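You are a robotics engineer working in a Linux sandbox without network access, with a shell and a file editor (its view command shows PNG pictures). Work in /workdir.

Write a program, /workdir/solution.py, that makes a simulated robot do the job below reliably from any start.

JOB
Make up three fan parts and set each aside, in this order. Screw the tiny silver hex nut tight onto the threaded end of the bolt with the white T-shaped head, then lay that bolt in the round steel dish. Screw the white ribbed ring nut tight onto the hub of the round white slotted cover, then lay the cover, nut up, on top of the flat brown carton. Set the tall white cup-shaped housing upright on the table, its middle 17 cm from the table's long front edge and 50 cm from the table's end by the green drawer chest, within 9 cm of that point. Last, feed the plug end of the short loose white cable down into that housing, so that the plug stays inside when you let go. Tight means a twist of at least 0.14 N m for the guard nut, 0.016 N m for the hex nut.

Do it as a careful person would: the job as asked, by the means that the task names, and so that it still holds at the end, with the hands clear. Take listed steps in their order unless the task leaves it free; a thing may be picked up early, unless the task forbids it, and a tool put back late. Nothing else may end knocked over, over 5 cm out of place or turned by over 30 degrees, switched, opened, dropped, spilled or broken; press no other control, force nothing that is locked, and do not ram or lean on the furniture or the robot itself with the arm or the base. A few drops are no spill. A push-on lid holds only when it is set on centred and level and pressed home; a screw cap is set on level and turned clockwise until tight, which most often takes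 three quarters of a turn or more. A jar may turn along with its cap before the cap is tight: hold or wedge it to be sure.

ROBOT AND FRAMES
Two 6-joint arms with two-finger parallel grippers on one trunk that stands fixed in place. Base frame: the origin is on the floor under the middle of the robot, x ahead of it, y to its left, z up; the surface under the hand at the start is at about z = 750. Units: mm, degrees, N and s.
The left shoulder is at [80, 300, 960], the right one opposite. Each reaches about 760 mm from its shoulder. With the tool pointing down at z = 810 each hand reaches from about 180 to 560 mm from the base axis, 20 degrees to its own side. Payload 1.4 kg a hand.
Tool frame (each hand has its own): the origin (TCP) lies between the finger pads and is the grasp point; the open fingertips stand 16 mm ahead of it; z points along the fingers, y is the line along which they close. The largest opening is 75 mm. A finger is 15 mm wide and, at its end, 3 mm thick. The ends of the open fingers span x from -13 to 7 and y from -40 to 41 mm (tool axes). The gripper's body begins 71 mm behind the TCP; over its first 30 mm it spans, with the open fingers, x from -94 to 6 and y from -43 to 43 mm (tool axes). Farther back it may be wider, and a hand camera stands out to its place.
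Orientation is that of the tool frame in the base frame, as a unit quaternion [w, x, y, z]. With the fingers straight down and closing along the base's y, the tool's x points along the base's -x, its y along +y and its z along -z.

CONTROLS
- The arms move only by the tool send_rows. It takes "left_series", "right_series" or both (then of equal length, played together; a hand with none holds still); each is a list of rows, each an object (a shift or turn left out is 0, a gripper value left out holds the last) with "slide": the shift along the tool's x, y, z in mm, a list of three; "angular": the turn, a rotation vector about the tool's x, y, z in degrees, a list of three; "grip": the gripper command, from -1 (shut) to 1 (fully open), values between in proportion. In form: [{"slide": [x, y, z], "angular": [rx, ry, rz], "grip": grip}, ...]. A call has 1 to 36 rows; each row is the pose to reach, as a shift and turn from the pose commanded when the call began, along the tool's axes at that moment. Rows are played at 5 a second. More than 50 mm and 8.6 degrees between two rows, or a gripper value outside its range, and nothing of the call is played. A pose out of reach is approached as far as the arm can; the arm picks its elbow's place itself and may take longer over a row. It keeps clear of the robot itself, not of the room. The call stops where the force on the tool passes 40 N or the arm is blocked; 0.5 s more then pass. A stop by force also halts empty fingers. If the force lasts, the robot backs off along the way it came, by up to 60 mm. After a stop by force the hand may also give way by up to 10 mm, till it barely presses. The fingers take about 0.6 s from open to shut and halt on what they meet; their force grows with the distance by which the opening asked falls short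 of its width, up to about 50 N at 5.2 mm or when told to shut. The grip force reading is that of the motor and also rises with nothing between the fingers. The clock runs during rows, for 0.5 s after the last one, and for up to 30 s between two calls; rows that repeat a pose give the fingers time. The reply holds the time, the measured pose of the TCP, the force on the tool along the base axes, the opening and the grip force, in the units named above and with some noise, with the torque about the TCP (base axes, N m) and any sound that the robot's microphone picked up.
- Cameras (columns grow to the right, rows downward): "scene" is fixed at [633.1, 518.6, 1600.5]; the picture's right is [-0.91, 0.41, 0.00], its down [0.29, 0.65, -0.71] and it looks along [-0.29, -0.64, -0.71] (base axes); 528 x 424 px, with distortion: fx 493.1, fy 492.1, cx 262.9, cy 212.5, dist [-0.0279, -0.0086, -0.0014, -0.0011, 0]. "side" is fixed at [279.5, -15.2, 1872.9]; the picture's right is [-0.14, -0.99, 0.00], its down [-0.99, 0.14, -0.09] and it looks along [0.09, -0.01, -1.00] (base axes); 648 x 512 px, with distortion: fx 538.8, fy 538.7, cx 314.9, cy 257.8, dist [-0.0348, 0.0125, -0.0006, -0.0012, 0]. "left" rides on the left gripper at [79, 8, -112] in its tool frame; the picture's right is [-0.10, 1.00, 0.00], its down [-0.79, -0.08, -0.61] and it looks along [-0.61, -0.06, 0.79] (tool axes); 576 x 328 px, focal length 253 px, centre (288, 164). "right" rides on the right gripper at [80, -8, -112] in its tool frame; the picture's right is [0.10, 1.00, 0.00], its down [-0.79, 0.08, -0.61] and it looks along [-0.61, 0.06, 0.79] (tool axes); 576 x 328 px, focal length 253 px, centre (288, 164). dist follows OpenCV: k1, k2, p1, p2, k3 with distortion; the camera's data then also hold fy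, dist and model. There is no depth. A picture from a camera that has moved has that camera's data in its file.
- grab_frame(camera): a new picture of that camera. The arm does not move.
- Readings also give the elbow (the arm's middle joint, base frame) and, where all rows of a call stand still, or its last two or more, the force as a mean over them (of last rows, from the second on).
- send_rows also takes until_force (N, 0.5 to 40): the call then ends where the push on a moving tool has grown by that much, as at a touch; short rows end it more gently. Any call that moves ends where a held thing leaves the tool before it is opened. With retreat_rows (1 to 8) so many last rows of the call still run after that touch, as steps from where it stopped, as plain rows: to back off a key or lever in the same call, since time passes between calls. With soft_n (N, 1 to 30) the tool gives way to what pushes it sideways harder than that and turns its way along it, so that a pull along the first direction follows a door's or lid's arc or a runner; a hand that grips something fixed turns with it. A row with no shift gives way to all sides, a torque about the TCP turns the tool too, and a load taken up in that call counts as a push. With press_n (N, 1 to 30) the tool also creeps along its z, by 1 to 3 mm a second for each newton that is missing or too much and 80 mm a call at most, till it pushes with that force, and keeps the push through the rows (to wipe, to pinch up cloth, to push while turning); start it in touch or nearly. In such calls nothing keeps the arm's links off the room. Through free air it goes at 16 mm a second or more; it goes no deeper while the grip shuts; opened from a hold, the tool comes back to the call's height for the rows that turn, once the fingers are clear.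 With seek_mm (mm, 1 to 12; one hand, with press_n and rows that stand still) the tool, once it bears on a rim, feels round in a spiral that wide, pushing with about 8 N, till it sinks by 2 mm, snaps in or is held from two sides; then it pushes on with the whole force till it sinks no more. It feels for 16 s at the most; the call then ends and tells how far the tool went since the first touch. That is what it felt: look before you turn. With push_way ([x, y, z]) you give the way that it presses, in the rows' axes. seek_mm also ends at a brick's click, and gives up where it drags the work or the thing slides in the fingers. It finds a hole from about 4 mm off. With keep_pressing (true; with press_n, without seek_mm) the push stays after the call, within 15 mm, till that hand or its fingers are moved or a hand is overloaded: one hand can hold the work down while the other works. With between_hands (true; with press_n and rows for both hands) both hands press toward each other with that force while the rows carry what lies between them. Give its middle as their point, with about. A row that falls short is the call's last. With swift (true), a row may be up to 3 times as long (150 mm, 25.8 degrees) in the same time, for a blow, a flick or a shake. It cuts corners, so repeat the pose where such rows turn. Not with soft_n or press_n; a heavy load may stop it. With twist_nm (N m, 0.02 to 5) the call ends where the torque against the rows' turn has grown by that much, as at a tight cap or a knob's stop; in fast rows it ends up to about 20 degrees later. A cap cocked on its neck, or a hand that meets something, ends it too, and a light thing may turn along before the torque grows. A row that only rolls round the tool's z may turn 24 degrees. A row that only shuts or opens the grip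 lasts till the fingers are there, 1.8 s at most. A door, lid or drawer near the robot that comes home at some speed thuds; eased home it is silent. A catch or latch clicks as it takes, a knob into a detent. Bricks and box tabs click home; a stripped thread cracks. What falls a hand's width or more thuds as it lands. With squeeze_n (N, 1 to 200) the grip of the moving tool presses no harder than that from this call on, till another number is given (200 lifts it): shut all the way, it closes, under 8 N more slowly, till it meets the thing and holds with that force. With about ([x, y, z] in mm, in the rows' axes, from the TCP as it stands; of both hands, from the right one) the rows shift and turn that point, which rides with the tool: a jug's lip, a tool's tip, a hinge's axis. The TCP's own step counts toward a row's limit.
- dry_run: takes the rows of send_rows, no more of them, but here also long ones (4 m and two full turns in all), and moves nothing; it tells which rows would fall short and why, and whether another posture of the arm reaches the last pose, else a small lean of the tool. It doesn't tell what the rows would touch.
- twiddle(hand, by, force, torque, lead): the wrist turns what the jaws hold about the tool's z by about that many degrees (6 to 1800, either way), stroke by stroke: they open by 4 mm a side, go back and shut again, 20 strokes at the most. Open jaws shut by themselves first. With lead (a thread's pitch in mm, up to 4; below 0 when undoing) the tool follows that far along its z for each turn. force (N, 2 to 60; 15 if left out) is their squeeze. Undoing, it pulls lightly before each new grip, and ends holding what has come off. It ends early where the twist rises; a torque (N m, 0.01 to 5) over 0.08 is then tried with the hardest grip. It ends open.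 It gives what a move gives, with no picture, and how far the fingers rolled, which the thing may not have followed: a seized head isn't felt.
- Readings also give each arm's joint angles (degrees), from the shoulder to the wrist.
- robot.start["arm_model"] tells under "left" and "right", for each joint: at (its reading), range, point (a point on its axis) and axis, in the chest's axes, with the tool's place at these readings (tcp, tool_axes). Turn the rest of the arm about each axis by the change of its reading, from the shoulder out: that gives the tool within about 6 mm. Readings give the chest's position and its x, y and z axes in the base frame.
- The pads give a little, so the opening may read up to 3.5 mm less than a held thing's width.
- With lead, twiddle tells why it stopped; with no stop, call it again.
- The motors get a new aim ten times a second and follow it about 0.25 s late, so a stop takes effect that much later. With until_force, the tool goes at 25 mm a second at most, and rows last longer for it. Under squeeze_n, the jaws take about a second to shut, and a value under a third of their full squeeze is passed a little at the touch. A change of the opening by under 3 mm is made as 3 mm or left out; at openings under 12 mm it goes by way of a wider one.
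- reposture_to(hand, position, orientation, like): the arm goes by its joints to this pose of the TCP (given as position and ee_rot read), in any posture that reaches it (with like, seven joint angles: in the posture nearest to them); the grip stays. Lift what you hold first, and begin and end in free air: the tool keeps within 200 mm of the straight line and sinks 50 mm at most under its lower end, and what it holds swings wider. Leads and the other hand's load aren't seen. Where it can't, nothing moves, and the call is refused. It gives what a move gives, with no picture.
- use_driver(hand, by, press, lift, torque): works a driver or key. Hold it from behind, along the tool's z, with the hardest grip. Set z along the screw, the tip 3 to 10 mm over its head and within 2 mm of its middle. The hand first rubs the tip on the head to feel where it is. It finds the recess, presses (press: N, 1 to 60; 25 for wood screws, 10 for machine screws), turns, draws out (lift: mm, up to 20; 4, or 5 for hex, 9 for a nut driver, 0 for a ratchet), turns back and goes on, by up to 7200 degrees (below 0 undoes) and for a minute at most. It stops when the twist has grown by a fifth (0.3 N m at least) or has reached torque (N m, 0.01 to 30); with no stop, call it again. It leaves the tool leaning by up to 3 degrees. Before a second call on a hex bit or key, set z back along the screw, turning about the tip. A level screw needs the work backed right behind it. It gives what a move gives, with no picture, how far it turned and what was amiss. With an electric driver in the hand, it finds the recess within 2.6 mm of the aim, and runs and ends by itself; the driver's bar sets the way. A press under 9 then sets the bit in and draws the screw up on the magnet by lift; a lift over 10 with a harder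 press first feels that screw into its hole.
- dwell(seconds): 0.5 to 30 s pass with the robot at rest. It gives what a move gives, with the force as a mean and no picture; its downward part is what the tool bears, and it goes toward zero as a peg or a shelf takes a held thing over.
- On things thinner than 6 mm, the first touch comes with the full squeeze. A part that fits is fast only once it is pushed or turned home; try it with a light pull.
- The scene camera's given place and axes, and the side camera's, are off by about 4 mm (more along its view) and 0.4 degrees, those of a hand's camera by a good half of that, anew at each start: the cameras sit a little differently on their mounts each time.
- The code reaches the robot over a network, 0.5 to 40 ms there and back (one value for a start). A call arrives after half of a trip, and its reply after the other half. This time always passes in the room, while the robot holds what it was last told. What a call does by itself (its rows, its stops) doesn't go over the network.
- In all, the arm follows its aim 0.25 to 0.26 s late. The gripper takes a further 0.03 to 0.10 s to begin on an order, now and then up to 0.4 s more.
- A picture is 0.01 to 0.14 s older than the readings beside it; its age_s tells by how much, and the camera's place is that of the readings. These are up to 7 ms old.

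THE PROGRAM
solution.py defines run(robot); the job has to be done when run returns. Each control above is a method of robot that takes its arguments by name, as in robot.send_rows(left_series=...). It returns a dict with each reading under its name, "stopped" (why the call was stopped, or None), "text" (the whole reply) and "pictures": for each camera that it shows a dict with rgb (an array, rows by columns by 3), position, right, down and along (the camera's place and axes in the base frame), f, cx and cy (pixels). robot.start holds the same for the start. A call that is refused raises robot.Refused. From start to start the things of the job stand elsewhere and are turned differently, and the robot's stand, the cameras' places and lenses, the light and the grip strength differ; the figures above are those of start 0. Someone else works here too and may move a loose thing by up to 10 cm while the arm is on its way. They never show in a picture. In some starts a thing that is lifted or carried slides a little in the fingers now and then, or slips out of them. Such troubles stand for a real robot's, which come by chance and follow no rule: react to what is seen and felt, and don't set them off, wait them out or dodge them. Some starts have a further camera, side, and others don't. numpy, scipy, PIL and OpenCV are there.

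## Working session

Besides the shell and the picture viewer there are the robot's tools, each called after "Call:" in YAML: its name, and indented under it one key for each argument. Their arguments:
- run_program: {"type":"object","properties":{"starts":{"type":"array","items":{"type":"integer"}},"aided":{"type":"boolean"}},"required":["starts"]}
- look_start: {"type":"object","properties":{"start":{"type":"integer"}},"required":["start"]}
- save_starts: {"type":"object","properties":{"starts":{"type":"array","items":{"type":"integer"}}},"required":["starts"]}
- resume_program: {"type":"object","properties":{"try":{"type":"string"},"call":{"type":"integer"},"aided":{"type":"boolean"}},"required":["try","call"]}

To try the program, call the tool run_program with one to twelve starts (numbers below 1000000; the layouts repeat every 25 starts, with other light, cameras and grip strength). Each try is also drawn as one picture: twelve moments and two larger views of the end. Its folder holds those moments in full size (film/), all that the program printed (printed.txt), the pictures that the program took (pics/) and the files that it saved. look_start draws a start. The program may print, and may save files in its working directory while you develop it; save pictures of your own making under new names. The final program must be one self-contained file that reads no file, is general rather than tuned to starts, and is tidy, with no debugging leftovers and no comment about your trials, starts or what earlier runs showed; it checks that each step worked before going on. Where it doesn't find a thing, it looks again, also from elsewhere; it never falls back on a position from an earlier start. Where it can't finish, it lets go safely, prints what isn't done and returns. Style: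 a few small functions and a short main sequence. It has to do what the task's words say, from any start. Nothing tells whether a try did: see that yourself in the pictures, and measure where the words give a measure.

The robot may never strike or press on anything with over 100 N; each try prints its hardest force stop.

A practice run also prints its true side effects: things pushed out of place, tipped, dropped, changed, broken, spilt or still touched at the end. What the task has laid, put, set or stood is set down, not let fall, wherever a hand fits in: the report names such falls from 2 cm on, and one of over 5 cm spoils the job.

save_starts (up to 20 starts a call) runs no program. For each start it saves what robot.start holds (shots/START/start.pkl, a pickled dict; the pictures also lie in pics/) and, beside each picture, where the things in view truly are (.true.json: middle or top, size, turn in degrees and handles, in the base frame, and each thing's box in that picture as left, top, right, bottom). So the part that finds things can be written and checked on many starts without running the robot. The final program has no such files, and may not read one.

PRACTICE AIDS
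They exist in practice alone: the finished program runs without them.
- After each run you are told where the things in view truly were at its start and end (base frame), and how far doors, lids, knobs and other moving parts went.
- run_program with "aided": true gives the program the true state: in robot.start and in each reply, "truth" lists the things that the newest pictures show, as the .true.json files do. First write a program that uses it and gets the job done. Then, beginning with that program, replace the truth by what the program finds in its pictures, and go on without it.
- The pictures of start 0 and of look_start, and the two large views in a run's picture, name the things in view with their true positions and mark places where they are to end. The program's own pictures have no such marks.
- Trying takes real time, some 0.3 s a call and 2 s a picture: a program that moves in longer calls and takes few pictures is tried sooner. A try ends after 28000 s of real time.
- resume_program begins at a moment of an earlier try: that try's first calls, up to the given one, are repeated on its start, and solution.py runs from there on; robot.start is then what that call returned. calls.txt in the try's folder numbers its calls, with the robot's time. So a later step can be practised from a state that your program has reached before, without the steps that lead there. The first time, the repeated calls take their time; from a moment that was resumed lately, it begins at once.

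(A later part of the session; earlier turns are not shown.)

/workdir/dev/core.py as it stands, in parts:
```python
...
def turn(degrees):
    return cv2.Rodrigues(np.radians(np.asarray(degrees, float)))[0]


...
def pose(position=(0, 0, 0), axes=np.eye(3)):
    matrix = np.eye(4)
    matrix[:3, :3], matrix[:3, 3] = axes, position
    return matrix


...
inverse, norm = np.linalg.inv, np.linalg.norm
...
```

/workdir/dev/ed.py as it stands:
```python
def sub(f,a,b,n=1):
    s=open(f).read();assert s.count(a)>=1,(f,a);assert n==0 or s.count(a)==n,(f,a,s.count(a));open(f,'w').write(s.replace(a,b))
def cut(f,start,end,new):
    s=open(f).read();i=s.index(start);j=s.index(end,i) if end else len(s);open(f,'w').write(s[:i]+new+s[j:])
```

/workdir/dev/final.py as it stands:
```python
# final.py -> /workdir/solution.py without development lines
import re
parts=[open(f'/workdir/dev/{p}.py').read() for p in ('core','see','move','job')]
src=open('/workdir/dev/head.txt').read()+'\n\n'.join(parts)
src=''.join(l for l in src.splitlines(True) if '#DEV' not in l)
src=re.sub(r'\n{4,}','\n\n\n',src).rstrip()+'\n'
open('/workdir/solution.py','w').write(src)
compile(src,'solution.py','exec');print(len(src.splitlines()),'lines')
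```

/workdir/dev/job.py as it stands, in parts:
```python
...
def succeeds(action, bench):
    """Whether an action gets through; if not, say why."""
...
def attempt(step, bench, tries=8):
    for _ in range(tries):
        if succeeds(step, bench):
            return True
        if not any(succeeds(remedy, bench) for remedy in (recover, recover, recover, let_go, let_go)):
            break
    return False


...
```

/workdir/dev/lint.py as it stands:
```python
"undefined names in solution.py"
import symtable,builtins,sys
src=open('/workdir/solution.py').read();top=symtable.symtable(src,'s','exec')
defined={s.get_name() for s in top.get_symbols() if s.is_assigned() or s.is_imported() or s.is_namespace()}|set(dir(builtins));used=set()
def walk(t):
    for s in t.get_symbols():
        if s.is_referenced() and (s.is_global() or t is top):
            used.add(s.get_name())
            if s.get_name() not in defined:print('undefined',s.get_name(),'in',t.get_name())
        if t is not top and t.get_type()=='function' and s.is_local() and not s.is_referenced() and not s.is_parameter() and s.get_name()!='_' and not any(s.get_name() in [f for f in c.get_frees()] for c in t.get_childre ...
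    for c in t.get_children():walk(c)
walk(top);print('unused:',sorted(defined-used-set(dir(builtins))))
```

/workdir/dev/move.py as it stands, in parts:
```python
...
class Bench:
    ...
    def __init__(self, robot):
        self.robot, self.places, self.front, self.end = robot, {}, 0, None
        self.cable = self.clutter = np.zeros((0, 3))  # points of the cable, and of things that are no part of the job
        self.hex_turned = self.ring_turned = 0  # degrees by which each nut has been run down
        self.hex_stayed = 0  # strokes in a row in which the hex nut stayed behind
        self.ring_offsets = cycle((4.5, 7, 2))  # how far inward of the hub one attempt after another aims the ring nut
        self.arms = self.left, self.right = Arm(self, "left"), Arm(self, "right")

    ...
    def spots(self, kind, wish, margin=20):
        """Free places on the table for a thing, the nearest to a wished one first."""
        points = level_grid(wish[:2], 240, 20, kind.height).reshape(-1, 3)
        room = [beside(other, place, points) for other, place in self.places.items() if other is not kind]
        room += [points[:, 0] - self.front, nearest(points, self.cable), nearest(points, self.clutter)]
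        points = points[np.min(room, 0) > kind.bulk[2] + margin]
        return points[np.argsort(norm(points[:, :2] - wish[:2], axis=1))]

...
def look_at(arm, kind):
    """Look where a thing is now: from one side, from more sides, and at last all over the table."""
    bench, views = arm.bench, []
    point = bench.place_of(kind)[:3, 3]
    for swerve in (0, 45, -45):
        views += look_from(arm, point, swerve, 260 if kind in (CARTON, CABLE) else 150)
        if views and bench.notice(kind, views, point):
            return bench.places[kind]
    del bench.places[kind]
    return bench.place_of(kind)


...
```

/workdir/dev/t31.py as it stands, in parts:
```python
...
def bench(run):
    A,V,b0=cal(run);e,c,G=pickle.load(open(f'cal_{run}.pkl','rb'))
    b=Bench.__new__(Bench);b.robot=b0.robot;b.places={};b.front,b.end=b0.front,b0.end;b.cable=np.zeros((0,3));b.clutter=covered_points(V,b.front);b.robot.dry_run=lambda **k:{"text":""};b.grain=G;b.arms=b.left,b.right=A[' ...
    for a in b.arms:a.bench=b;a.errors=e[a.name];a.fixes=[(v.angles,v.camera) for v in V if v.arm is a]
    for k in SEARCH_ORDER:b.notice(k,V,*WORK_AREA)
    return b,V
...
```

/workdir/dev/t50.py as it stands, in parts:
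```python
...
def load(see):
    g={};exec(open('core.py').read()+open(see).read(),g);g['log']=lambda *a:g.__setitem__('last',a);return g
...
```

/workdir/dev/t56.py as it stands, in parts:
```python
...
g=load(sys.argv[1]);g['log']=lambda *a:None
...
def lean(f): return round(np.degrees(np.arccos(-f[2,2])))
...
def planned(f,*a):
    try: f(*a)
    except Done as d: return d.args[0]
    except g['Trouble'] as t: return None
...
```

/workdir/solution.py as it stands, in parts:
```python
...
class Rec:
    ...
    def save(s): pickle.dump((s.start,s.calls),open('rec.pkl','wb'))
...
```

View /workdir/v/a.png

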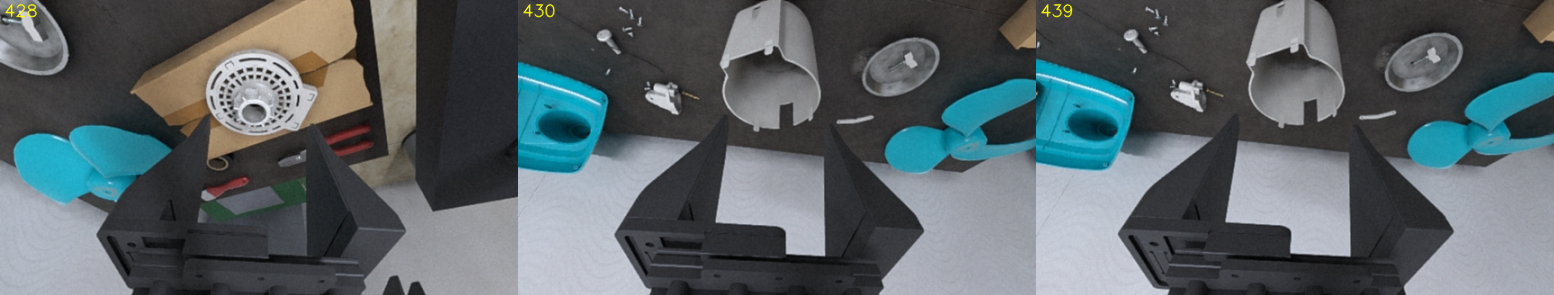

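```bash
cd /workdir/dev; for f in ../runs/03[1-8]*/out.txt; do echo -n "${f:8:12}: "; awk '/holding housing/{exit} / housing \[/{n=NF-1; printf "%s ", $n}' $f; echo; done | awk '{printf "%s | ", $0} NR%3==0{print ""}' | cut -c1-230; cat > t60.py <<'EOF'
exec(open('t56.py').read().split("for s in range(25):")[0])
import numpy as np
rng=np.random.default_rng(0)
for s in (7,12):
    st=pickle.load(open(f'/workdir/shots/{s}/start.pkl','rb'));T={}
    for f in glob.glob(f'/workdir/shots/{s}/**/*.true.json',recursive=True):
        j=json.load(open(f));j=j if isinstance(j,list) else j.get('things',j.get('truth'))
        for t in j:T[t['name']]=t
    r=types.SimpleNamespace(start=st,dry_run=lambda **k:{'text':''});b=g['Bench'](r);L,R=b.arms
    leaf=np.array(T["table's front leaf"]['top'][:2]);b.front,b.end=leaf[0]-120,leaf[1]+480;P=b.places;H=g['HOUSING']
    P[g['CARTON']]=pose([*(leaf+[40,220]),800]);P[g['COVER']]=pose([*(leaf+[40,220]),812]);P[g['DISH']]=pose([*(leaf+[260,30]),768])
    o=[]
    for yaw in range(150,330,10):
        P[H]=pose([*(leaf+[236,-192]+rng.normal(0,5,2)),H.height],turn([0,0,yaw]))
        goal=g['housing_goal'](b);sp=[x for x in b.spots(H,goal,0) if norm(x-goal)<56]
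        p=planned(g['move'],b,H,sp[::3] or[goal]);o.append((yaw,None if p is None else lean(p[1])))
    print(s,o,flush=True)
EOF
OMP_NUM_THREADS=1 python3 t60.py core,see,move,job
```

```text
031_start125: 208.5 204.5 208.5 205.5  | 031_start127: 213.0 218.5 217.0 217.0 218.5 203.0 203.0  | 031_start129: 205.5 203.0 203.0 216.0  | 
031_start130: 214.5 217.0 218.5 201.5  | 031_start134: 210.0 220.0 217.0 218.5 203.0  | 031_start135: 207.0 204.5 203.0 215.5  | 
031_start137: 207.0  | 031_start146: 213.0 203.0 203.0 217.0 204.5  | 032_start126: 217.0 220.0 218.5 221.5 218.5  | 
032_start128: 205.5  | 032_start131: 214.5 213.0 204.5 203.0  | 032_start133: 207.0 201.5 215.5 201.5  | 
032_start138: 205.5  | 032_start139: 205.5 57.0 217.0 204.5  | 032_start140: 211.5 203.0 204.5 203.0  | 
032_start148: 213.0 203.0 218.5 204.5  | 033_start148: 213.0  | 034_start152: 211.5  | 
034_start153: 207.0 215.5 215.5 201.5  | 034_start154: 204.5  | 034_start155: 214.5 220.0 218.5 203.0  | 
034_start156: 214.5 201.5 203.0 204.5  | 034_start157: 204.5 13.0 220.0 205.5  | 034_start163: 204.0  | 
034_start164: 208.5 217.0 217.0 203.0  | 035_start152: 211.5 203.0 201.5 204.0  | 035_start154: 206.0 220.0 44.0 217.0  | 
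035_start158: 207.0 215.5 215.5 201.5  | 035_start159: 210.0 220.0 218.5 203.0  | 035_start160: 214.0 47.0 203.0 218.5  | 
035_start161: 211.5 218.5 218.5 58.5  | 035_start162: 205.5 220.0 204.0 204.5  | 035_start165: 213.0 217.0 204.5 204.5  | 
036_start166: 208.5 215.5 215.5 203.0  | 036_start167: 215.5 220.0 220.0 218.5  | 036_start168: 214.5 220.0 218.5 203.0  | 
036_start170: 205.5 218.5 217.0 204.5  | 036_start177: 213.0 204.5 203.0 203.0  | 036_start181: 207.0 213.0 205.5 214.5  | 
036_start184: 210.0 220.0 203.0 203.0  | 036_start185: 207.0 220.0 204.0 8.5  | 038_start204: 204.5 47.0 203.0 217.0  | 
038_start208: 205.5 203.0 217.0 203.0  | 038_start209: 207.0 -9.0 8.5 218.5  | 038_start210: 207.0 204.5 218.5 205.5  | 
038_start211: 204.0 221.5 10.0 204.5  | 038_start212: 207.0 220.0 205.5 218.5  | 038_start229: 205.5 201.5 44.0 217.0  | 
038_start254: 205.5 13.0 47.0 47.0 41.5  | 
7 [(150, 11), (160, 11), (170, 11), (180, 11), (190, 11), (200, 11), (210, 11), (220, 11), (230, 11), (240, 11), (250, None), (260, None), (270, None), (280, None), (290, None), (300, 11), (310, 11), (320, 11)]
12 [(150, 33), (160, 33), (170, 33), (180, 44), (190, 33), (200, 44), (210, 44), (220, 33), (230, 33), (240, 33), (250, None), (260, None), (270, None), (280, None), (290, None), (300, 44), (310, 33), (320, 33)]
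```

```bash
cd /workdir/dev; cat > e_21.py <<'EOF'
from ed import sub
sub('move.py','''    for swerve in (0, 45, -45):
        views += look_from''','''    for swerve in np.roll((0, 45, -45), bench.setbacks // 2):  # where a step keeps failing, begin from another side
        views += look_from''')
sub('move.py','''        self.ring_offsets =''','''        self.setbacks = 0  # how often the present step has failed
        self.ring_offsets =''')
sub('job.py','''    for _ in range(tries):
        if succeeds(step, bench):''','''    for count in range(tries):
        bench.setbacks = count
        if succeeds(step, bench):''')
EOF
python3 e_21.py; python3 final.py && python3 lint.py; diff final_v3.py ../solution.py; cp ../solution.py final_v4.py
```

```text
1640 lines
unused local grip in play
unused local errors in cameras
unused local along in centre_line
unused local farthest in plug_over
unused: ['run']
664,666c664,666
<     def edge(grid, layer, sign, limit):
<         image, seen = top_view(views, grid, layer)
<         rise = np.clip(sign * (image[:, 3:] - image[:, :-3]), -limit, limit) * seen[:, 3:] * seen[:, :-3]
---
>     def edge(grid, sign):  # the floor and the chest both look greener than the table, also in shadow
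>         image, seen = top_view(views, grid, "green")
>         rise = np.clip(sign * (image[:, 3:] - image[:, :-3]), -0.04, 0.04) * seen[:, 3:] * seen[:, :-3]
668,669c668,669
<     front = edge(level_grid((280, -50), (170, 350), 2), "white", -1, 0.3)[0]
<     end = edge(level_grid((front + 160, 490), (140, 170), 2).swapaxes(0, 1).copy(), "green", 1, 0.04)[1]
---
>     front = edge(level_grid((280, -50), (170, 350), 2), -1)[0]
>     end = edge(level_grid((front + 160, 490), (140, 170), 2).swapaxes(0, 1).copy(), 1)[1]
796a797,798
>         self.hex_stayed = 0  # strokes in a row in which the hex nut stayed behind
>         self.setbacks = 0  # how often the present step has failed
802c804,805
<             arm.glide(shifted(arm.tool, 80 * UP))
---
>             if arm.tool[2, 3] < TABLE + 180:
>                 arm.glide(shifted(arm.tool, 80 * UP))
898c901
<     for swerve in (0, 45, -45):
---
>     for swerve in np.roll((0, 45, -45), bench.setbacks // 2):  # where a step keeps failing, begin from another side
1202,1203c1205,1207
<     for _ in range(26):
<         if turn_hex_nut(bench, shank) and turn_hex_nut(bench, shank):
---
>     for _ in range(32):
>         bench.hex_stayed = bench.hex_stayed + 1 if turn_hex_nut(bench, shank) else 0
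>         if bench.hex_stayed >= 2:
1426,1428c1430,1433
<     grid = apply(place, level_grid((0, 0), (20, 34), 1, 0))
<     across = slender(*located_view(arm).sample(grid, CABLE.layer), 19, 0.35)[:, 14:27].mean(1)
<     if across.max() < 0.5:
---
>     grid = apply(place, level_grid((0, 0), (46, 34), 1, 0))
>     cable = slender(*located_view(arm).sample(grid, CABLE.layer), 19, 0.35)
>     inner = cable * cv2.erode(cv2.dilate(cable, np.ones((13, 1))), np.ones((1, 25)), borderValue=0)  # it goes on both ways
>     if not inner.any():
1430c1435
<     aside = place[:3, 1] * min(np.nonzero(across > 0.5)[0] - 34, key=abs)
---
>     aside = min(grid[inner > 0] - place[:3, 3], key=norm)
1613c1618,1619
<     for _ in range(tries):
---
>     for count in range(tries):
>         bench.setbacks = count
```

Call:
run_program:
  starts: [278,303,277,261,258,262,280,281,282,289,291,295]

```text
start 278: the program ran to its end; ended at 1282 s after 554 calls; force stops 0; side effects: none; picture: runs/046_start278/film.png
truly, at the start (base frame, mm): wing bolt middle [410.0, 141.0, 755.0], turned 0.0 degrees; steel screw dish top [670.0, 100.0, 751.0], turned -90.0 degrees; front cover middle [350.0, -72.0, 765.0], turned 107.0 degrees; flat carton middle [450.0, 290.0, 775.0], turned 0.0 degrees; motor cowl middle [646.0, -122.0, 831.0], turned -150.0 degrees; table's front leaf top [410.0, 70.0, 750.0], turned -90.0 degrees; cable plug middle [322.0, -183.0, 756.0], turned -132.0 degrees; crank wheel middle [409.0, -432.0, 785.0], turned to 0.0 degrees (shut 0.0, open 360.0); pliers middle [401.0, 462.0, 758.0], turned 0.0 degrees; fan motor middle [413.0, -473.0, 789.0], turned -90.0 degrees; white cable middle [261.0, -248.0, 720.0]; white motor lead middle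 [380.0, -504.0, 762.0]; yellow motor lead middle [378.0, -503.0, 758.0]; red motor lead middle [388.0, -506.0, 758.0]; blue motor lead middle [380.0, -509.0, 754.0]; insulating tape middle [590.0, 410.0, 759.0], turned -90.0 degrees
truly, at the end (base frame, mm): wing bolt middle [664.0, 98.0, 757.0], turned 74.0 degrees; steel screw dish top [670.0, 100.0, 751.0], turned -90.0 degrees; front cover middle [437.0, 292.0, 815.0], turned 99.0 degrees; flat carton middle [450.0, 290.0, 775.0], turned 0.0 degrees; motor cowl middle [461.0, 39.0, 831.0], turned -133.0 degrees; table's front leaf top [410.0, 70.0, 750.0], turned -90.0 degrees; cable plug middle [468.0, 35.0, 776.0], turned 50.0 degrees; crank wheel middle [409.0, -432.0, 785.0], turned to 0.0 degrees (shut 0.0, open 360.0); white motor lead middle [380.0, -504.0, 762.0]; yellow motor lead middle [378.0, -503.0, 758.0]; pliers middle [401.0, 462.0, 758.0], turned 0.0 degrees; blue motor lead middle [380.0, -509.0, 754.0]; fan motor middle [413.0, -473.0, 789.0], turned -90.0 degrees; guard nut middle [438.0, 288.0, 828.0], turned -78.0 degrees; motor shaft middle [450.0, -584.0, 789.0], turned to -0.1 degrees (shut 0.0, open 360.0); insulating tape middle [590.0, 410.0, 759.0], turned -90.0 degrees
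truly, parts that move: crank wheel turns from 0 (shut) to 360 (open) degrees: 0 at the start, 0 to 0 on the way, 0 at the end; motor shaft turns from 0 (shut) to 360 (open) degrees: -0.1 at the start, -0.1 to -0.1 on the way, -0.1 at the end
feed_cable: stopped in row 11 (right hand): the held thing left the tool; the commanded pose is now the measured one
The job is done.

start 303: the program ran to its end; ended at 1148 s after 497 calls; force stops 0; side effects: none; picture: runs/046_start303/film.png
truly, at the start (base frame, mm): wing bolt middle [410.0, 141.0, 755.0], turned 0.0 degrees; steel screw dish top [670.0, 100.0, 751.0], turned -90.0 degrees; front cover middle [350.0, -72.0, 765.0], turned 107.0 degrees; flat carton middle [450.0, 290.0, 775.0], turned 0.0 degrees; motor cowl middle [646.0, -122.0, 831.0], turned -150.0 degrees; table's front leaf top [410.0, 70.0, 750.0], turned -90.0 degrees; cable plug middle [322.0, -183.0, 756.0], turned -132.0 degrees; crank wheel middle [409.0, -432.0, 785.0], turned to 0.0 degrees (shut 0.0, open 360.0); pliers middle [401.0, 462.0, 758.0], turned 0.0 degrees; fan motor middle [413.0, -473.0, 789.0], turned -90.0 degrees; white cable middle [261.0, -248.0, 720.0]; white motor lead middle [380.0, -504.0, 762.0]; yellow motor lead middle [378.0, -503.0, 758.0]; red motor lead middle [388.0, -506.0, 758.0]; blue motor lead middle [380.0, -509.0, 754.0]; insulating tape middle [590.0, 410.0, 759.0], turned -90.0 degrees
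truly, at the end (base frame, mm): wing bolt middle [667.0, 99.0, 758.0], turned 76.0 degrees; steel screw dish top [670.0, 100.0, 751.0], turned -90.0 degrees; front cover middle [437.0, 291.0, 815.0], turned 107.0 degrees; flat carton middle [450.0, 290.0, 775.0], turned 0.0 degrees; motor cowl middle [463.0, 44.0, 831.0], turned -134.0 degrees; table's front leaf top [410.0, 70.0, 750.0], turned -90.0 degrees; cable plug middle [460.0, 71.0, 773.0], turned -73.0 degrees; crank wheel middle [409.0, -432.0, 785.0], turned to 0.0 degrees (shut 0.0, open 360.0); white motor lead middle [380.0, -504.0, 762.0]; yellow motor lead middle [378.0, -503.0, 758.0]; pliers middle [401.0, 462.0, 758.0], turned 0.0 degrees; fan motor middle [413.0, -473.0, 789.0], turned -90.0 degrees; guard nut middle [438.0, 286.0, 828.0], turned -144.0 degrees; motor shaft middle [450.0, -584.0, 789.0], turned to -0.1 degrees (shut 0.0, open 360.0); insulating tape middle [590.0, 410.0, 759.0], turned -90.0 degrees
truly, parts that move: crank wheel turns from 0 (shut) to 360 (open) degrees: 0 at the start, 0 to 0 on the way, 0 at the end; motor shaft turns from 0 (shut) to 360 (open) degrees: -0.1 at the start, -0.1 to -0.1 on the way, -0.1 at the end
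The job is done.

start 277: the program ran to its end; ended at 1040 s after 458 calls; force stops 0; side effects: none; picture: runs/046_start277/film.png
truly, at the start (base frame, mm): wing bolt middle [360.0, 41.0, 755.0], turned 0.0 degrees; steel screw dish top [620.0, 0.0, 751.0], turned -90.0 degrees; front cover middle [346.0, -174.0, 765.0], turned -155.0 degrees; flat carton middle [400.0, 190.0, 775.0], turned 0.0 degrees; motor cowl middle [596.0, -222.0, 831.0], turned -150.0 degrees; table's front leaf top [360.0, -30.0, 750.0], turned -90.0 degrees; cable plug middle [455.0, -260.0, 753.0], turned 102.0 degrees; white cable middle [387.0, -238.0, 754.0]; pliers middle [351.0, 362.0, 758.0], turned 0.0 degrees; insulating tape middle [540.0, 310.0, 759.0], turned -90.0 degrees; crank wheel middle [359.0, -532.0, 785.0], turned to 0.0 degrees (shut 0.0, open 360.0); hex nut middle [360.0, -70.0, 753.0], turned -90.0 degrees; paint brush middle [610.0, 405.0, 757.0], turned 7.0 degrees; guard nut middle [440.0, -50.0, 757.0], turned -90.0 degrees; fan motor middle [363.0, -573.0, 789.0], turned -90.0 degrees; swing knob middle [667.0, -489.0, 758.0], turned -113.0 degrees
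truly, at the end (base frame, mm): wing bolt middle [618.0, 1.0, 758.0], turned 67.0 degrees; steel screw dish top [620.0, 0.0, 751.0], turned -90.0 degrees; front cover middle [389.0, 187.0, 813.0], turned -167.0 degrees; flat carton middle [400.0, 190.0, 775.0], turned 0.0 degrees; motor cowl middle [426.0, -64.0, 831.0], turned -111.0 degrees; table's front leaf top [360.0, -30.0, 750.0], turned -90.0 degrees; cable plug middle [425.0, -24.0, 769.0], turned -154.0 degrees; crank wheel middle [359.0, -532.0, 785.0], turned to 0.0 degrees (shut 0.0, open 360.0); pliers middle [351.0, 362.0, 758.0], turned 0.0 degrees; fan motor middle [363.0, -573.0, 789.0], turned -90.0 degrees; white motor lead middle [330.0, -604.0, 762.0]; yellow motor lead middle [328.0, -603.0, 758.0]; red motor lead middle [338.0, -606.0, 758.0]; blue motor lead middle [330.0, -609.0, 754.0]; guard nut middle [394.0, 188.0, 826.0], turned -80.0 degrees; motor shaft middle [400.0, -684.0, 789.0], turned to -0.1 degrees (shut 0.0, open 360.0)
truly, parts that move: crank wheel turns from 0 (shut) to 360 (open) degrees: 0 at the start, 0 to 0 on the way, 0 at the end; motor shaft turns from 0 (shut) to 360 (open) degrees: -0.1 at the start, -0.1 to -0.1 on the way, -0.1 at the end
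The job is done.

start 261: the program ran to its end; ended at 1099 s after 490 calls; force stops 0; side effects: none; picture: runs/046_start261/film.png
truly, at the start (base frame, mm): wing bolt middle [360.0, 91.0, 755.0], turned 0.0 degrees; steel screw dish top [678.0, -16.0, 751.0], turned 4.0 degrees; front cover middle [388.0, -142.0, 765.0], turned -70.0 degrees; flat carton middle [400.0, 240.0, 775.0], turned 0.0 degrees; motor cowl middle [596.0, -172.0, 831.0], turned -150.0 degrees; table's front leaf top [360.0, 20.0, 750.0], turned -90.0 degrees; cable plug middle [430.0, -287.0, 753.0], turned 72.0 degrees; pliers middle [351.0, 412.0, 758.0], turned 0.0 degrees; white cable middle [488.0, -212.0, 752.0]; insulating tape middle [540.0, 360.0, 759.0], turned -90.0 degrees; crank wheel middle [359.0, -482.0, 785.0], turned to 0.0 degrees (shut 0.0, open 360.0); fan motor middle [363.0, -523.0, 789.0], turned -90.0 degrees; paint brush middle [610.0, 455.0, 757.0], turned 7.0 degrees; hex nut middle [360.0, -20.0, 753.0], turned -90.0 degrees; swing knob middle [667.0, -439.0, 758.0], turned -113.0 degrees; guard nut middle [440.0, 0.0, 757.0], turned -90.0 degrees
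truly, at the end (base frame, mm): wing bolt middle [671.0, -14.0, 758.0], turned 64.0 degrees; steel screw dish top [678.0, -16.0, 751.0], turned 3.0 degrees; front cover middle [390.0, 236.0, 814.0], turned -161.0 degrees; flat carton middle [400.0, 240.0, 775.0], turned 0.0 degrees; motor cowl middle [409.0, -11.0, 831.0], turned -162.0 degrees; table's front leaf top [360.0, 20.0, 750.0], turned -90.0 degrees; cable plug middle [429.0, -35.0, 765.0], turned 130.0 degrees; crank wheel middle [359.0, -482.0, 785.0], turned to 0.0 degrees (shut 0.0, open 360.0); pliers middle [351.0, 412.0, 758.0], turned 0.0 degrees; white motor lead middle [330.0, -554.0, 762.0]; fan motor middle [363.0, -523.0, 789.0], turned -90.0 degrees; yellow motor lead middle [328.0, -553.0, 758.0]; red motor lead middle [338.0, -556.0, 758.0]; blue motor lead middle [330.0, -559.0, 754.0]; guard nut middle [395.0, 238.0, 826.0], turned 132.0 degrees; motor shaft middle [400.0, -634.0, 789.0], turned to -0.1 degrees (shut 0.0, open 360.0)
truly, parts that move: crank wheel turns from 0 (shut) to 360 (open) degrees: 0 at the start, 0 to 0 on the way, 0 at the end; motor shaft turns from 0 (shut) to 360 (open) degrees: -0.1 at the start, -0.1 to -0.1 on the way, -0.1 at the end
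The job is done.

start 258: the program ran to its end; ended at 1146 s after 503 calls; force stops 0; side effects: none; picture: runs/046_start258/film.png
truly, at the start (base frame, mm): wing bolt middle [410.0, 141.0, 755.0], turned 0.0 degrees; steel screw dish top [654.0, 30.0, 751.0], turned 180.0 degrees; front cover middle [439.0, -122.0, 765.0], turned -78.0 degrees; flat carton middle [406.0, 274.0, 775.0], turned 2.0 degrees; motor cowl middle [646.0, -122.0, 831.0], turned -150.0 degrees; table's front leaf top [410.0, 70.0, 750.0], turned -90.0 degrees; cable plug middle [301.0, -159.0, 753.0], turned -64.0 degrees; white cable middle [354.0, -242.0, 752.0]; crank wheel middle [409.0, -432.0, 785.0], turned to 0.0 degrees (shut 0.0, open 360.0); pliers middle [401.0, 462.0, 758.0], turned 0.0 degrees; fan motor middle [413.0, -473.0, 789.0], turned -90.0 degrees; white motor lead middle [380.0, -504.0, 762.0]; yellow motor lead middle [378.0, -503.0, 758.0]; red motor lead middle [388.0, -506.0, 758.0]; blue motor lead middle [380.0, -509.0, 754.0]; insulating tape middle [590.0, 410.0, 759.0], turned -90.0 degrees
truly, at the end (base frame, mm): wing bolt middle [651.0, 28.0, 758.0], turned 68.0 degrees; steel screw dish top [654.0, 30.0, 751.0], turned 180.0 degrees; front cover middle [399.0, 265.0, 813.0], turned -141.0 degrees; flat carton middle [406.0, 274.0, 775.0], turned 2.0 degrees; motor cowl middle [455.0, 39.0, 831.0], turned -131.0 degrees; table's front leaf top [410.0, 70.0, 750.0], turned -90.0 degrees; cable plug middle [455.0, 62.0, 774.0], turned -38.0 degrees; crank wheel middle [409.0, -432.0, 785.0], turned to 0.0 degrees (shut 0.0, open 360.0); white motor lead middle [380.0, -504.0, 762.0]; yellow motor lead middle [378.0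, -503.0, 758.0]; pliers middle [401.0, 462.0, 758.0], turned 0.0 degrees; red motor lead middle [388.0, -506.0, 758.0]; blue motor lead middle [380.0, -509.0, 754.0]; guard nut middle [403.0, 269.0, 826.0], turned 175.0 degrees; fan motor middle [413.0, -473.0, 789.0], turned -90.0 degrees; motor shaft middle [450.0, -584.0, 789.0], turned to -0.1 degrees (shut 0.0, open 360.0)
truly, parts that move: crank wheel turns from 0 (shut) to 360 (open) degrees: 0 at the start, 0 to 0 on the way, 0 at the end; motor shaft turns from 0 (shut) to 360 (open) degrees: -0.1 at the start, -0.1 to -0.1 on the way, -0.1 at the end
lay_cover_on_carton: stopped in row 8 (left hand): the held thing left the tool; the commanded pose is now the measured one
The job is done.

start 262: the program ran to its end; ended at 1073 s after 477 calls; force stops 0; side effects: none; picture: runs/046_start262/film.png
truly, at the start (base frame, mm): wing bolt middle [410.0, -9.0, 755.0], turned 0.0 degrees; steel screw dish top [670.0, -50.0, 751.0], turned -90.0 degrees; front cover middle [482.0, -225.0, 765.0], turned 180.0 degrees; flat carton middle [450.0, 140.0, 775.0], turned 0.0 degrees; motor cowl middle [646.0, -272.0, 831.0], turned -150.0 degrees; table's front leaf top [410.0, -80.0, 750.0], turned -90.0 degrees; cable plug middle [385.0, -491.0, 753.0], turned 108.0 degrees; pliers middle [401.0, 312.0, 758.0], turned 0.0 degrees; white cable middle [344.0, -402.0, 752.0]; hex nut middle [410.0, -120.0, 753.0], turned -90.0 degrees; insulating tape middle [590.0, 260.0, 759.0], turned -90.0 degrees; guard nut middle [490.0, -100.0, 757.0], turned -90.0 degrees; crank wheel middle [409.0, -582.0, 785.0], turned to 0.0 degrees (shut 0.0, open 360.0); paint brush middle [660.0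, 355.0, 757.0], turned 7.0 degrees; fan motor middle [413.0, -623.0, 789.0], turned -90.0 degrees; yellow motor lead middle [378.0, -653.0, 758.0]
truly, at the end (base frame, mm): wing bolt middle [669.0, -49.0, 757.0], turned 64.0 degrees; steel screw dish top [670.0, -50.0, 751.0], turned -90.0 degrees; front cover middle [391.0, 144.0, 814.0], turned 90.0 degrees; flat carton middle [450.0, 142.0, 775.0], turned 0.0 degrees; motor cowl middle [478.0, -123.0, 831.0], turned -125.0 degrees; table's front leaf top [410.0, -80.0, 750.0], turned -90.0 degrees; cable plug middle [486.0, -139.0, 771.0], turned 174.0 degrees; pliers middle [401.0, 312.0, 758.0], turned 0.0 degrees; crank wheel middle [409.0, -582.0, 785.0], turned to 0.0 degrees (shut 0.0, open 360.0); white motor lead middle [380.0, -654.0, 762.0]; yellow motor lead middle [378.0, -653.0, 758.0]; fan motor middle [413.0, -623.0, 789.0], turned -90.0 degrees; blue motor lead middle [380.0, -659.0, 754.0]; guard nut middle [391.0, 139.0, 827.0], turned -96.0 degrees; white cable middle [439.0, -133.0, 849.0]; motor shaft middle [450.0, -734.0, 789.0], turned to -0.1 degrees (shut 0.0, open 360.0)
truly, parts that move: crank wheel turns from 0 (shut) to 360 (open) degrees: 0 at the start, 0 to 0 on the way, 0 at the end; motor shaft turns from 0 (shut) to 360 (open) degrees: -0.1 at the start, -0.1 to -0.1 on the way, -0.1 at the end
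The job is done.

start 280: the program ran to its end; ended at 1058 s after 478 calls; force stops 0; side effects: none; picture: runs/046_start280/film.png
truly, at the start (base frame, mm): wing bolt middle [360.0, 91.0, 755.0], turned 0.0 degrees; steel screw dish top [620.0, 50.0, 751.0], turned -90.0 degrees; front cover middle [401.0, -139.0, 765.0], turned -110.0 degrees; flat carton middle [400.0, 240.0, 775.0], turned 0.0 degrees; motor cowl middle [596.0, -172.0, 831.0], turned -150.0 degrees; table's front leaf top [360.0, 20.0, 750.0], turned -90.0 degrees; cable plug middle [279.0, -165.0, 753.0], turned 116.0 degrees; pliers middle [351.0, 412.0, 758.0], turned 0.0 degrees; insulating tape middle [540.0, 360.0, 759.0], turned -90.0 degrees; crank wheel middle [359.0, -482.0, 785.0], turned to 0.0 degrees (shut 0.0, open 360.0); fan motor middle [363.0, -523.0, 789.0], turned -90.0 degrees; white motor lead middle [330.0, -554.0, 762.0]; yellow motor lead middle [328.0, -553.0, 758.0]; paint brush middle [610.0, 455.0, 757.0], turned 7.0 degrees; white cable middle [226.0, -84.0, 743.0]; swing knob middle [667.0, -439.0, 758.0], turned -113.0 degrees
truly, at the end (base frame, mm): wing bolt middle [616.0, 48.0, 758.0], turned 66.0 degrees; steel screw dish top [620.0, 50.0, 751.0], turned -90.0 degrees; front cover middle [392.0, 238.0, 814.0], turned -179.0 degrees; flat carton middle [400.0, 240.0, 775.0], turned 0.0 degrees; motor cowl middle [411.0, -8.0, 831.0], turned -126.0 degrees; table's front leaf top [360.0, 20.0, 750.0], turned -90.0 degrees; cable plug middle [415.0, -14.0, 771.0], turned -152.0 degrees; crank wheel middle [359.0, -482.0, 785.0], turned to 0.0 degrees (shut 0.0, open 360.0); pliers middle [351.0, 412.0, 758.0], turned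 0.0 degrees; white motor lead middle [330.0, -554.0, 762.0]; yellow motor lead middle [328.0, -553.0, 758.0]; fan motor middle [363.0, -523.0, 789.0], turned -90.0 degrees; blue motor lead middle [330.0, -559.0, 754.0]; guard nut middle [397.0, 238.0, 827.0], turned -158.0 degrees; motor shaft middle [400.0, -634.0, 789.0], turned to -0.1 degrees (shut 0.0, open 360.0); insulating tape middle [540.0, 360.0, 759.0], turned -90.0 degrees
truly, parts that move: crank wheel turns from 0 (shut) to 360 (open) degrees: 0 at the start, 0 to 0 on the way, 0 at the end; motor shaft turns from 0 (shut) to 360 (open) degrees: -0.1 at the start, -0.1 to -0.1 on the way, -0.1 at the end
The job is done.

start 281: the program ran to its end; ended at 1204 s after 531 calls; force stops 0; side effects: none; picture: runs/046_start281/film.png
truly, at the start (base frame, mm): wing bolt middle [460.0, -9.0, 755.0], turned 0.0 degrees; steel screw dish top [705.0, -108.0, 751.0], turned -91.0 degrees; front cover middle [485.0, -273.0, 765.0], turned -7.0 degrees; flat carton middle [500.0, 140.0, 775.0], turned 0.0 degrees; motor cowl middle [696.0, -272.0, 831.0], turned -150.0 degrees; table's front leaf top [460.0, -80.0, 750.0], turned -90.0 degrees; cable plug middle [407.0, -502.0, 753.0], turned 147.0 degrees; pliers middle [451.0, 312.0, 758.0], turned 0.0 degrees; white cable middle [320.0, -459.0, 743.0]; hex nut middle [460.0, -120.0, 753.0], turned -90.0 degrees; insulating tape middle [640.0, 260.0, 759.0], turned -90.0 degrees; guard nut middle [540.0, -100.0, 757.0], turned -90.0 degrees; crank wheel middle [459.0, -582.0, 785.0], turned to 0.0 degrees (shut 0.0, open 360.0); paint brush middle [710.0, 355.0, 757.0], turned 7.0 degrees; fan motor middle [463.0, -623.0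, 789.0], turned -90.0 degrees; yellow motor lead middle [428.0, -653.0, 758.0]
truly, at the end (base frame, mm): wing bolt middle [698.0, -99.0, 758.0], turned 113.0 degrees; steel screw dish top [705.0, -108.0, 751.0], turned -92.0 degrees; front cover middle [469.0, 139.0, 813.0], turned 3.0 degrees; flat carton middle [500.0, 140.0, 775.0], turned 0.0 degrees; motor cowl middle [508.0, -115.0, 831.0], turned -150.0 degrees; table's front leaf top [460.0, -80.0, 750.0], turned -90.0 degrees; cable plug middle [521.0, -128.0, 774.0], turned 123.0 degrees; pliers middle [451.0, 312.0, 758.0], turned 0.0 degrees; crank wheel middle [459.0, -582.0, 785.0], turned to 0.0 degrees (shut 0.0, open 360.0); white motor lead middle [430.0, -654.0, 762.0]; yellow motor lead middle [428.0, -653.0, 758.0]; blue motor lead middle [430.0, -659.0, 754.0]; fan motor middle [463.0, -623.0, 789.0], turned -90.0 degrees; guard nut middle [464.0, 139.0, 827.0], turned -95.0 degrees; white cable middle [493.0, -91.0, 859.0]; motor shaft middle [500.0, -734.0, 789.0], turned to -0.1 degrees (shut 0.0, open 360.0)
truly, parts that move: crank wheel turns from 0 (shut) to 360 (open) degrees: 0 at the start, 0 to 0 on the way, 0 at the end; motor shaft turns from 0 (shut) to 360 (open) degrees: -0.1 at the start, -0.1 to -0.1 on the way, -0.1 at the end
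The job is done.

start 282: the program ran to its end; ended at 1004 s after 479 calls; force stops 0; side effects: none; picture: runs/046_start282/film.png
truly, at the start (base frame, mm): wing bolt middle [310.0, -9.0, 755.0], turned 0.0 degrees; steel screw dish top [570.0, -50.0, 751.0], turned -90.0 degrees; front cover middle [327.0, -238.0, 765.0], turned -132.0 degrees; flat carton middle [350.0, 140.0, 775.0], turned 0.0 degrees; motor cowl middle [546.0, -272.0, 831.0], turned -150.0 degrees; table's front leaf top [310.0, -80.0, 750.0], turned -90.0 degrees; cable plug middle [216.0, -423.0, 753.0], turned -85.0 degrees; insulating tape middle [490.0, 260.0, 759.0], turned -90.0 degrees; pliers middle [301.0, 312.0, 758.0], turned 0.0 degrees; paint brush middle [560.0, 355.0, 757.0], turned 7.0 degrees; guard nut middle [390.0, -100.0, 757.0], turned -90.0 degrees; hex nut middle [310.0, -120.0, 753.0], turned -90.0 degrees; plate screw middle [562.0, -490.0, 752.0], turned -55.0 degrees; plate screw middle [559.0, -499.0, 752.0], turned 171.0 degrees; white cable middle [235.0, -519.0, 752.0]; steel screw dish middle [570.0, -50.0, 760.0], turned -90.0 degrees
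truly, at the end (base frame, mm): wing bolt middle [567.0, -47.0, 758.0], turned 55.0 degrees; steel screw dish top [570.0, -50.0, 751.0], turned -90.0 degrees; front cover middle [304.0, 134.0, 814.0], turned -79.0 degrees; flat carton middle [350.0, 140.0, 775.0], turned 0.0 degrees; motor cowl middle [364.0, -105.0, 831.0], turned -141.0 degrees; table's front leaf top [310.0, -80.0, 750.0], turned -90.0 degrees; cable plug middle [374.0, -84.0, 773.0], turned 21.0 degrees; pliers middle [301.0, 312.0, 758.0], turned 0.0 degrees; crank wheel middle [309.0, -582.0, 785.0], turned to 0.0 degrees (shut 0.0, open 360.0); fan motor middle [313.0, -623.0, 789.0], turned -90.0 degrees; white motor lead middle [280.0, -654.0, 762.0]; yellow motor lead middle [278.0, -653.0, 758.0]; red motor lead middle [288.0, -656.0, 758.0]; guard nut middle [303.0, 139.0, 827.0], turned 20.0 degrees; blue motor lead middle [280.0, -659.0, 754.0]; insulating tape middle [490.0, 260.0, 759.0], turned -90.0 degrees
truly, parts that move: motor shaft turns from 0 (shut) to 360 (open) degrees: -0.1 at the start, -0.1 to -0.1 on the way, -0.1 at the end; crank wheel turns from 0 (shut) to 360 (open) degrees: 0 at the start, 0 to 0 on the way, 0 at the end
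The job is done.

start 289: the program ran to its end; ended at 1221 s after 547 calls; force stops 0; side effects: none; picture: runs/046_start289/film.png
truly, at the start (base frame, mm): wing bolt middle [360.0, 141.0, 755.0], turned 0.0 degrees; steel screw dish top [620.0, 100.0, 751.0], turned -90.0 degrees; front cover middle [390.0, -73.0, 765.0], turned -5.0 degrees; flat carton middle [400.0, 290.0, 775.0], turned 0.0 degrees; motor cowl middle [596.0, -122.0, 831.0], turned -150.0 degrees; table's front leaf top [360.0, 70.0, 750.0], turned -90.0 degrees; cable plug middle [279.0, -210.0, 753.0], turned 116.0 degrees; crank wheel middle [359.0, -432.0, 785.0], turned to 0.0 degrees (shut 0.0, open 360.0); fan motor middle [363.0, -473.0, 789.0], turned -90.0 degrees; pliers middle [351.0, 462.0, 758.0], turned 0.0 degrees; insulating tape middle [540.0, 410.0, 759.0], turned -90.0 degrees; white motor lead middle [330.0, -504.0, 762.0]; red motor lead middle [338.0, -506.0, 758.0]; yellow motor lead middle [328.0, -503.0, 758.0]; blue motor lead middle [330.0, -509.0, 754.0]; white cable middle [226.0, -129.0, 743.0]
truly, at the end (base frame, mm): wing bolt middle [615.0, 100.0, 758.0], turned 74.0 degrees; steel screw dish top [620.0, 100.0, 751.0], turned -90.0 degrees; front cover middle [396.0, 287.0, 814.0], turned -23.0 degrees; flat carton middle [400.0, 290.0, 775.0], turned 0.0 degrees; motor cowl middle [411.0, 34.0, 831.0], turned -121.0 degrees; table's front leaf top [360.0, 70.0, 750.0], turned -90.0 degrees; cable plug middle [433.0, 32.0, 774.0], turned 66.0 degrees; crank wheel middle [359.0, -432.0, 785.0], turned to 0.0 degrees (shut 0.0, open 360.0); pliers middle [351.0, 462.0, 758.0], turned 0.0 degrees; white motor lead middle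 [330.0, -504.0, 762.0]; yellow motor lead middle [328.0, -503.0, 758.0]; red motor lead middle [338.0, -506.0, 758.0]; blue motor lead middle [330.0, -509.0, 754.0]; fan motor middle [363.0, -473.0, 789.0], turned -90.0 degrees; guard nut middle [391.0, 289.0, 827.0], turned -110.0 degrees; motor shaft middle [400.0, -584.0, 789.0], turned to -0.1 degrees (shut 0.0, open 360.0)
truly, parts that move: crank wheel turns from 0 (shut) to 360 (open) degrees: 0 at the start, 0 to 0 on the way, 0 at the end; motor shaft turns from 0 (shut) to 360 (open) degrees: -0.1 at the start, -0.1 to -0.1 on the way, -0.1 at the end
fit_hex_nut: right hand out of reach, approached as far as the arm can: row 1 (row 1: the arm can't take that pose from this posture; short by 0.0 mm and 3.0 degrees)
The job is done.

start 291: the program ran to its end; ended at 1126 s after 488 calls; force stops 0; side effects: none; picture: runs/046_start291/film.png
truly, at the start (base frame, mm): wing bolt middle [410.0, 141.0, 755.0], turned 0.0 degrees; steel screw dish top [670.0, 100.0, 751.0], turned -90.0 degrees; front cover middle [387.0, -105.0, 765.0], turned 59.0 degrees; flat carton middle [450.0, 290.0, 775.0], turned 0.0 degrees; motor cowl middle [646.0, -122.0, 831.0], turned -150.0 degrees; table's front leaf top [410.0, 70.0, 750.0], turned -90.0 degrees; cable plug middle [443.0, -277.0, 753.0], turned 27.0 degrees; crank wheel middle [409.0, -432.0, 785.0], turned to 0.0 degrees (shut 0.0, open 360.0); pliers middle [401.0, 462.0, 758.0], turned 0.0 degrees; white cable middle [525.0, -222.0, 752.0]; fan motor middle [413.0, -473.0, 789.0], turned -90.0 degrees; white motor lead middle [380.0, -504.0, 762.0]; yellow motor lead middle [378.0, -503.0, 758.0]; red motor lead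 middle [388.0, -506.0, 758.0]; blue motor lead middle [380.0, -509.0, 754.0]; insulating tape middle [590.0, 410.0, 759.0], turned -90.0 degrees
truly, at the end (base frame, mm): wing bolt middle [667.0, 99.0, 758.0], turned 71.0 degrees; steel screw dish top [670.0, 100.0, 751.0], turned -90.0 degrees; front cover middle [443.0, 291.0, 814.0], turned 38.0 degrees; flat carton middle [450.0, 290.0, 775.0], turned 0.0 degrees; motor cowl middle [453.0, 44.0, 831.0], turned -139.0 degrees; table's front leaf top [410.0, 70.0, 750.0], turned -90.0 degrees; cable plug middle [445.0, 58.0, 774.0], turned -24.0 degrees; crank wheel middle [409.0, -432.0, 785.0], turned to 0.0 degrees (shut 0.0, open 360.0); white motor lead middle [380.0, -504.0, 762.0]; yellow motor lead middle [378.0, -503.0, 758.0]; pliers middle [401.0, 462.0, 758.0], turned 0.0 degrees; fan motor middle [413.0, -473.0, 789.0], turned -90.0 degrees; guard nut middle [438.0, 288.0, 827.0], turned -166.0 degrees; motor shaft middle [450.0, -584.0, 789.0], turned to -0.1 degrees (shut 0.0, open 360.0); insulating tape middle [590.0, 410.0, 759.0], turned -90.0 degrees
truly, parts that move: crank wheel turns from 0 (shut) to 360 (open) degrees: 0 at the start, 0 to 0 on the way, 0 at the end; motor shaft turns from 0 (shut) to 360 (open) degrees: -0.1 at the start, -0.1 to -0.1 on the way, -0.1 at the end
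The job is done.

start 295: the program ran to its end; ended at 1230 s after 545 calls; force stops 0; side effects: none; picture: runs/046_start295/film.png
truly, at the start (base frame, mm): wing bolt middle [360.0, 141.0, 755.0], turned 0.0 degrees; steel screw dish top [620.0, 100.0, 751.0], turned -90.0 degrees; front cover middle [407.0, -111.0, 765.0], turned 83.0 degrees; flat carton middle [400.0, 290.0, 775.0], turned 0.0 degrees; motor cowl middle [596.0, -122.0, 831.0], turned -150.0 degrees; table's front leaf top [360.0, 70.0, 750.0], turned -90.0 degrees; cable plug middle [342.0, -291.0, 753.0], turned 32.0 degrees; white cable middle [419.0, -229.0, 752.0]; crank wheel middle [359.0, -432.0, 785.0], turned to 0.0 degrees (shut 0.0, open 360.0); fan motor middle [363.0, -473.0, 789.0], turned -90.0 degrees; pliers middle [351.0, 462.0, 758.0], turned 0.0 degrees; insulating tape middle [540.0, 410.0, 759.0], turned -90.0 degrees; guard nut middle [440.0, 50.0, 757.0], turned -90.0 degrees; swing knob middle [667.0, -389.0, 758.0], turned -113.0 degrees; hex nut middle [360.0, 30.0, 753.0], turned -90.0 degrees; paint brush middle [610.0, 505.0, 757.0], turned 7.0 degrees
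truly, at the end (base frame, mm): wing bolt middle [616.0, 98.0, 758.0], turned 72.0 degrees; steel screw dish top [620.0, 100.0, 751.0], turned -90.0 degrees; front cover middle [392.0, 293.0, 815.0], turned 120.0 degrees; flat carton middle [400.0, 290.0, 775.0], turned 0.0 degrees; motor cowl middle [407.0, 38.0, 831.0], turned -122.0 degrees; table's front leaf top [360.0, 70.0, 750.0], turned -90.0 degrees; cable plug middle [386.0, 51.0, 773.0], turned -106.0 degrees; crank wheel middle [359.0, -432.0, 785.0], turned to 0.0 degrees (shut 0.0, open 360.0); pliers middle [351.0, 462.0, 758.0], turned 0.0 degrees; white motor lead middle [330.0, -504.0, 762.0]; yellow motor lead middle [328.0, -503.0, 758.0]; guard nut middle [394.0, 288.0, 828.0], turned -93.0 degrees; fan motor middle [363.0, -473.0, 789.0], turned -90.0 degrees; blue motor lead middle [330.0, -509.0, 754.0]; insulating tape middle [540.0, 410.0, 759.0], turned -90.0 degrees; paint brush middle [610.0, 505.0, 757.0], turned 7.0 degrees
truly, parts that move: crank wheel turns from 0 (shut) to 360 (open) degrees: 0 at the start, 0 to 0 on the way, 0 at the end; motor shaft turns from 0 (shut) to 360 (open) degrees: -0.1 at the start, -0.1 to -0.1 on the way, -0.1 at the end
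fit_ring_nut: there is no room to turn the ring nut
The job is done.
```

```bash
cd /workdir; cmp dev/final_v4.py solution.py && echo same; wc -l solution.py; ls runs | tail -15; ls runs/046_start278 runs/046_start278/film
```

```text
same
1640 solution.py
043_start269
044_start253
045_start253
046_start258
046_start261
046_start262
046_start277
046_start278
046_start280
046_start281
046_start282
046_start289
046_start291
046_start295
046_start303
runs/046_start278:
calls.txt
film
film.png
pics
printed.txt
solution.py

runs/046_start278/film:
00_0s.png
01_34s.png
02_74s.png
03_116s.png
04_202s.png
05_290s.png
06_448s.png
07_619s.png
08_809s.png
09_946s.png
10_1107s.png
11_1282s.png
```

```bash
cd /workdir; python3 - <<'E'
import glob
from PIL import Image, ImageDraw
ds=sorted(glob.glob('runs/046_start*'))
ims=[]
for d in ds:
    f=sorted(glob.glob(d+'/film/*.png'))[-1]
    im=Image.open(f).convert('RGB'); print(d,f,im.size)
    ImageDraw.Draw(im).text((5,5),d[-3:],fill=(255,0,0))
    ims.append(im)
w,h=ims[0].size
s=min(1,500/w)
w2,h2=int(w*s),int(h*s)
M=Image.new('RGB',(w2*4,h2*3))
for i,im in enumerate(ims): M.paste(im.resize((w2,h2)),((i%4)*w2,(i//4)*h2))
M.save('v/a.png')
E
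for d in runs/046_start*; do cmp $d/solution.py solution.py; echo "== $d"; tail -n 12 $d/printed.txt; done
```

```text
runs/046_start258 runs/046_start258/film/11_1146s.png (640, 400)
runs/046_start261 runs/046_start261/film/11_1099s.png (640, 400)
runs/046_start262 runs/046_start262/film/11_1073s.png (640, 400)
runs/046_start277 runs/046_start277/film/11_1040s.png (640, 400)
runs/046_start278 runs/046_start278/film/11_1282s.png (640, 400)
runs/046_start280 runs/046_start280/film/11_1058s.png (640, 400)
runs/046_start281 runs/046_start281/film/11_1204s.png (640, 400)
runs/046_start282 runs/046_start282/film/11_1004s.png (640, 400)
runs/046_start289 runs/046_start289/film/11_1221s.png (640, 400)
runs/046_start291 runs/046_start291/film/11_1126s.png (640, 400)
runs/046_start295 runs/046_start295/film/11_1230s.png (640, 400)
runs/046_start303 runs/046_start303/film/11_1148s.png (640, 400)
== runs/046_start258
lay_cover_on_carton: stopped in row 8 (left hand): the held thing left the tool; the commanded pose is now the measured one
The job is done.
== runs/046_start261
The job is done.
== runs/046_start262
The job is done.
== runs/046_start277
The job is done.
== runs/046_start278
feed_cable: stopped in row 11 (right hand): the held thing left the tool; the commanded pose is now the measured one
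The job is done.
== runs/046_start280
The job is done.
== runs/046_start281
The job is done.
== runs/046_start282
The job is done.
== runs/046_start289
fit_hex_nut: right hand out of reach, approached as far as the arm can: row 1 (row 1: the arm can't take that pose from this posture; short by 0.0 mm and 3.0 degrees)
The job is done.
== runs/046_start291
The job is done.
== runs/046_start295
fit_ring_nut: there is no room to turn the ring nut
The job is done.
== runs/046_start303
The job is done.
```

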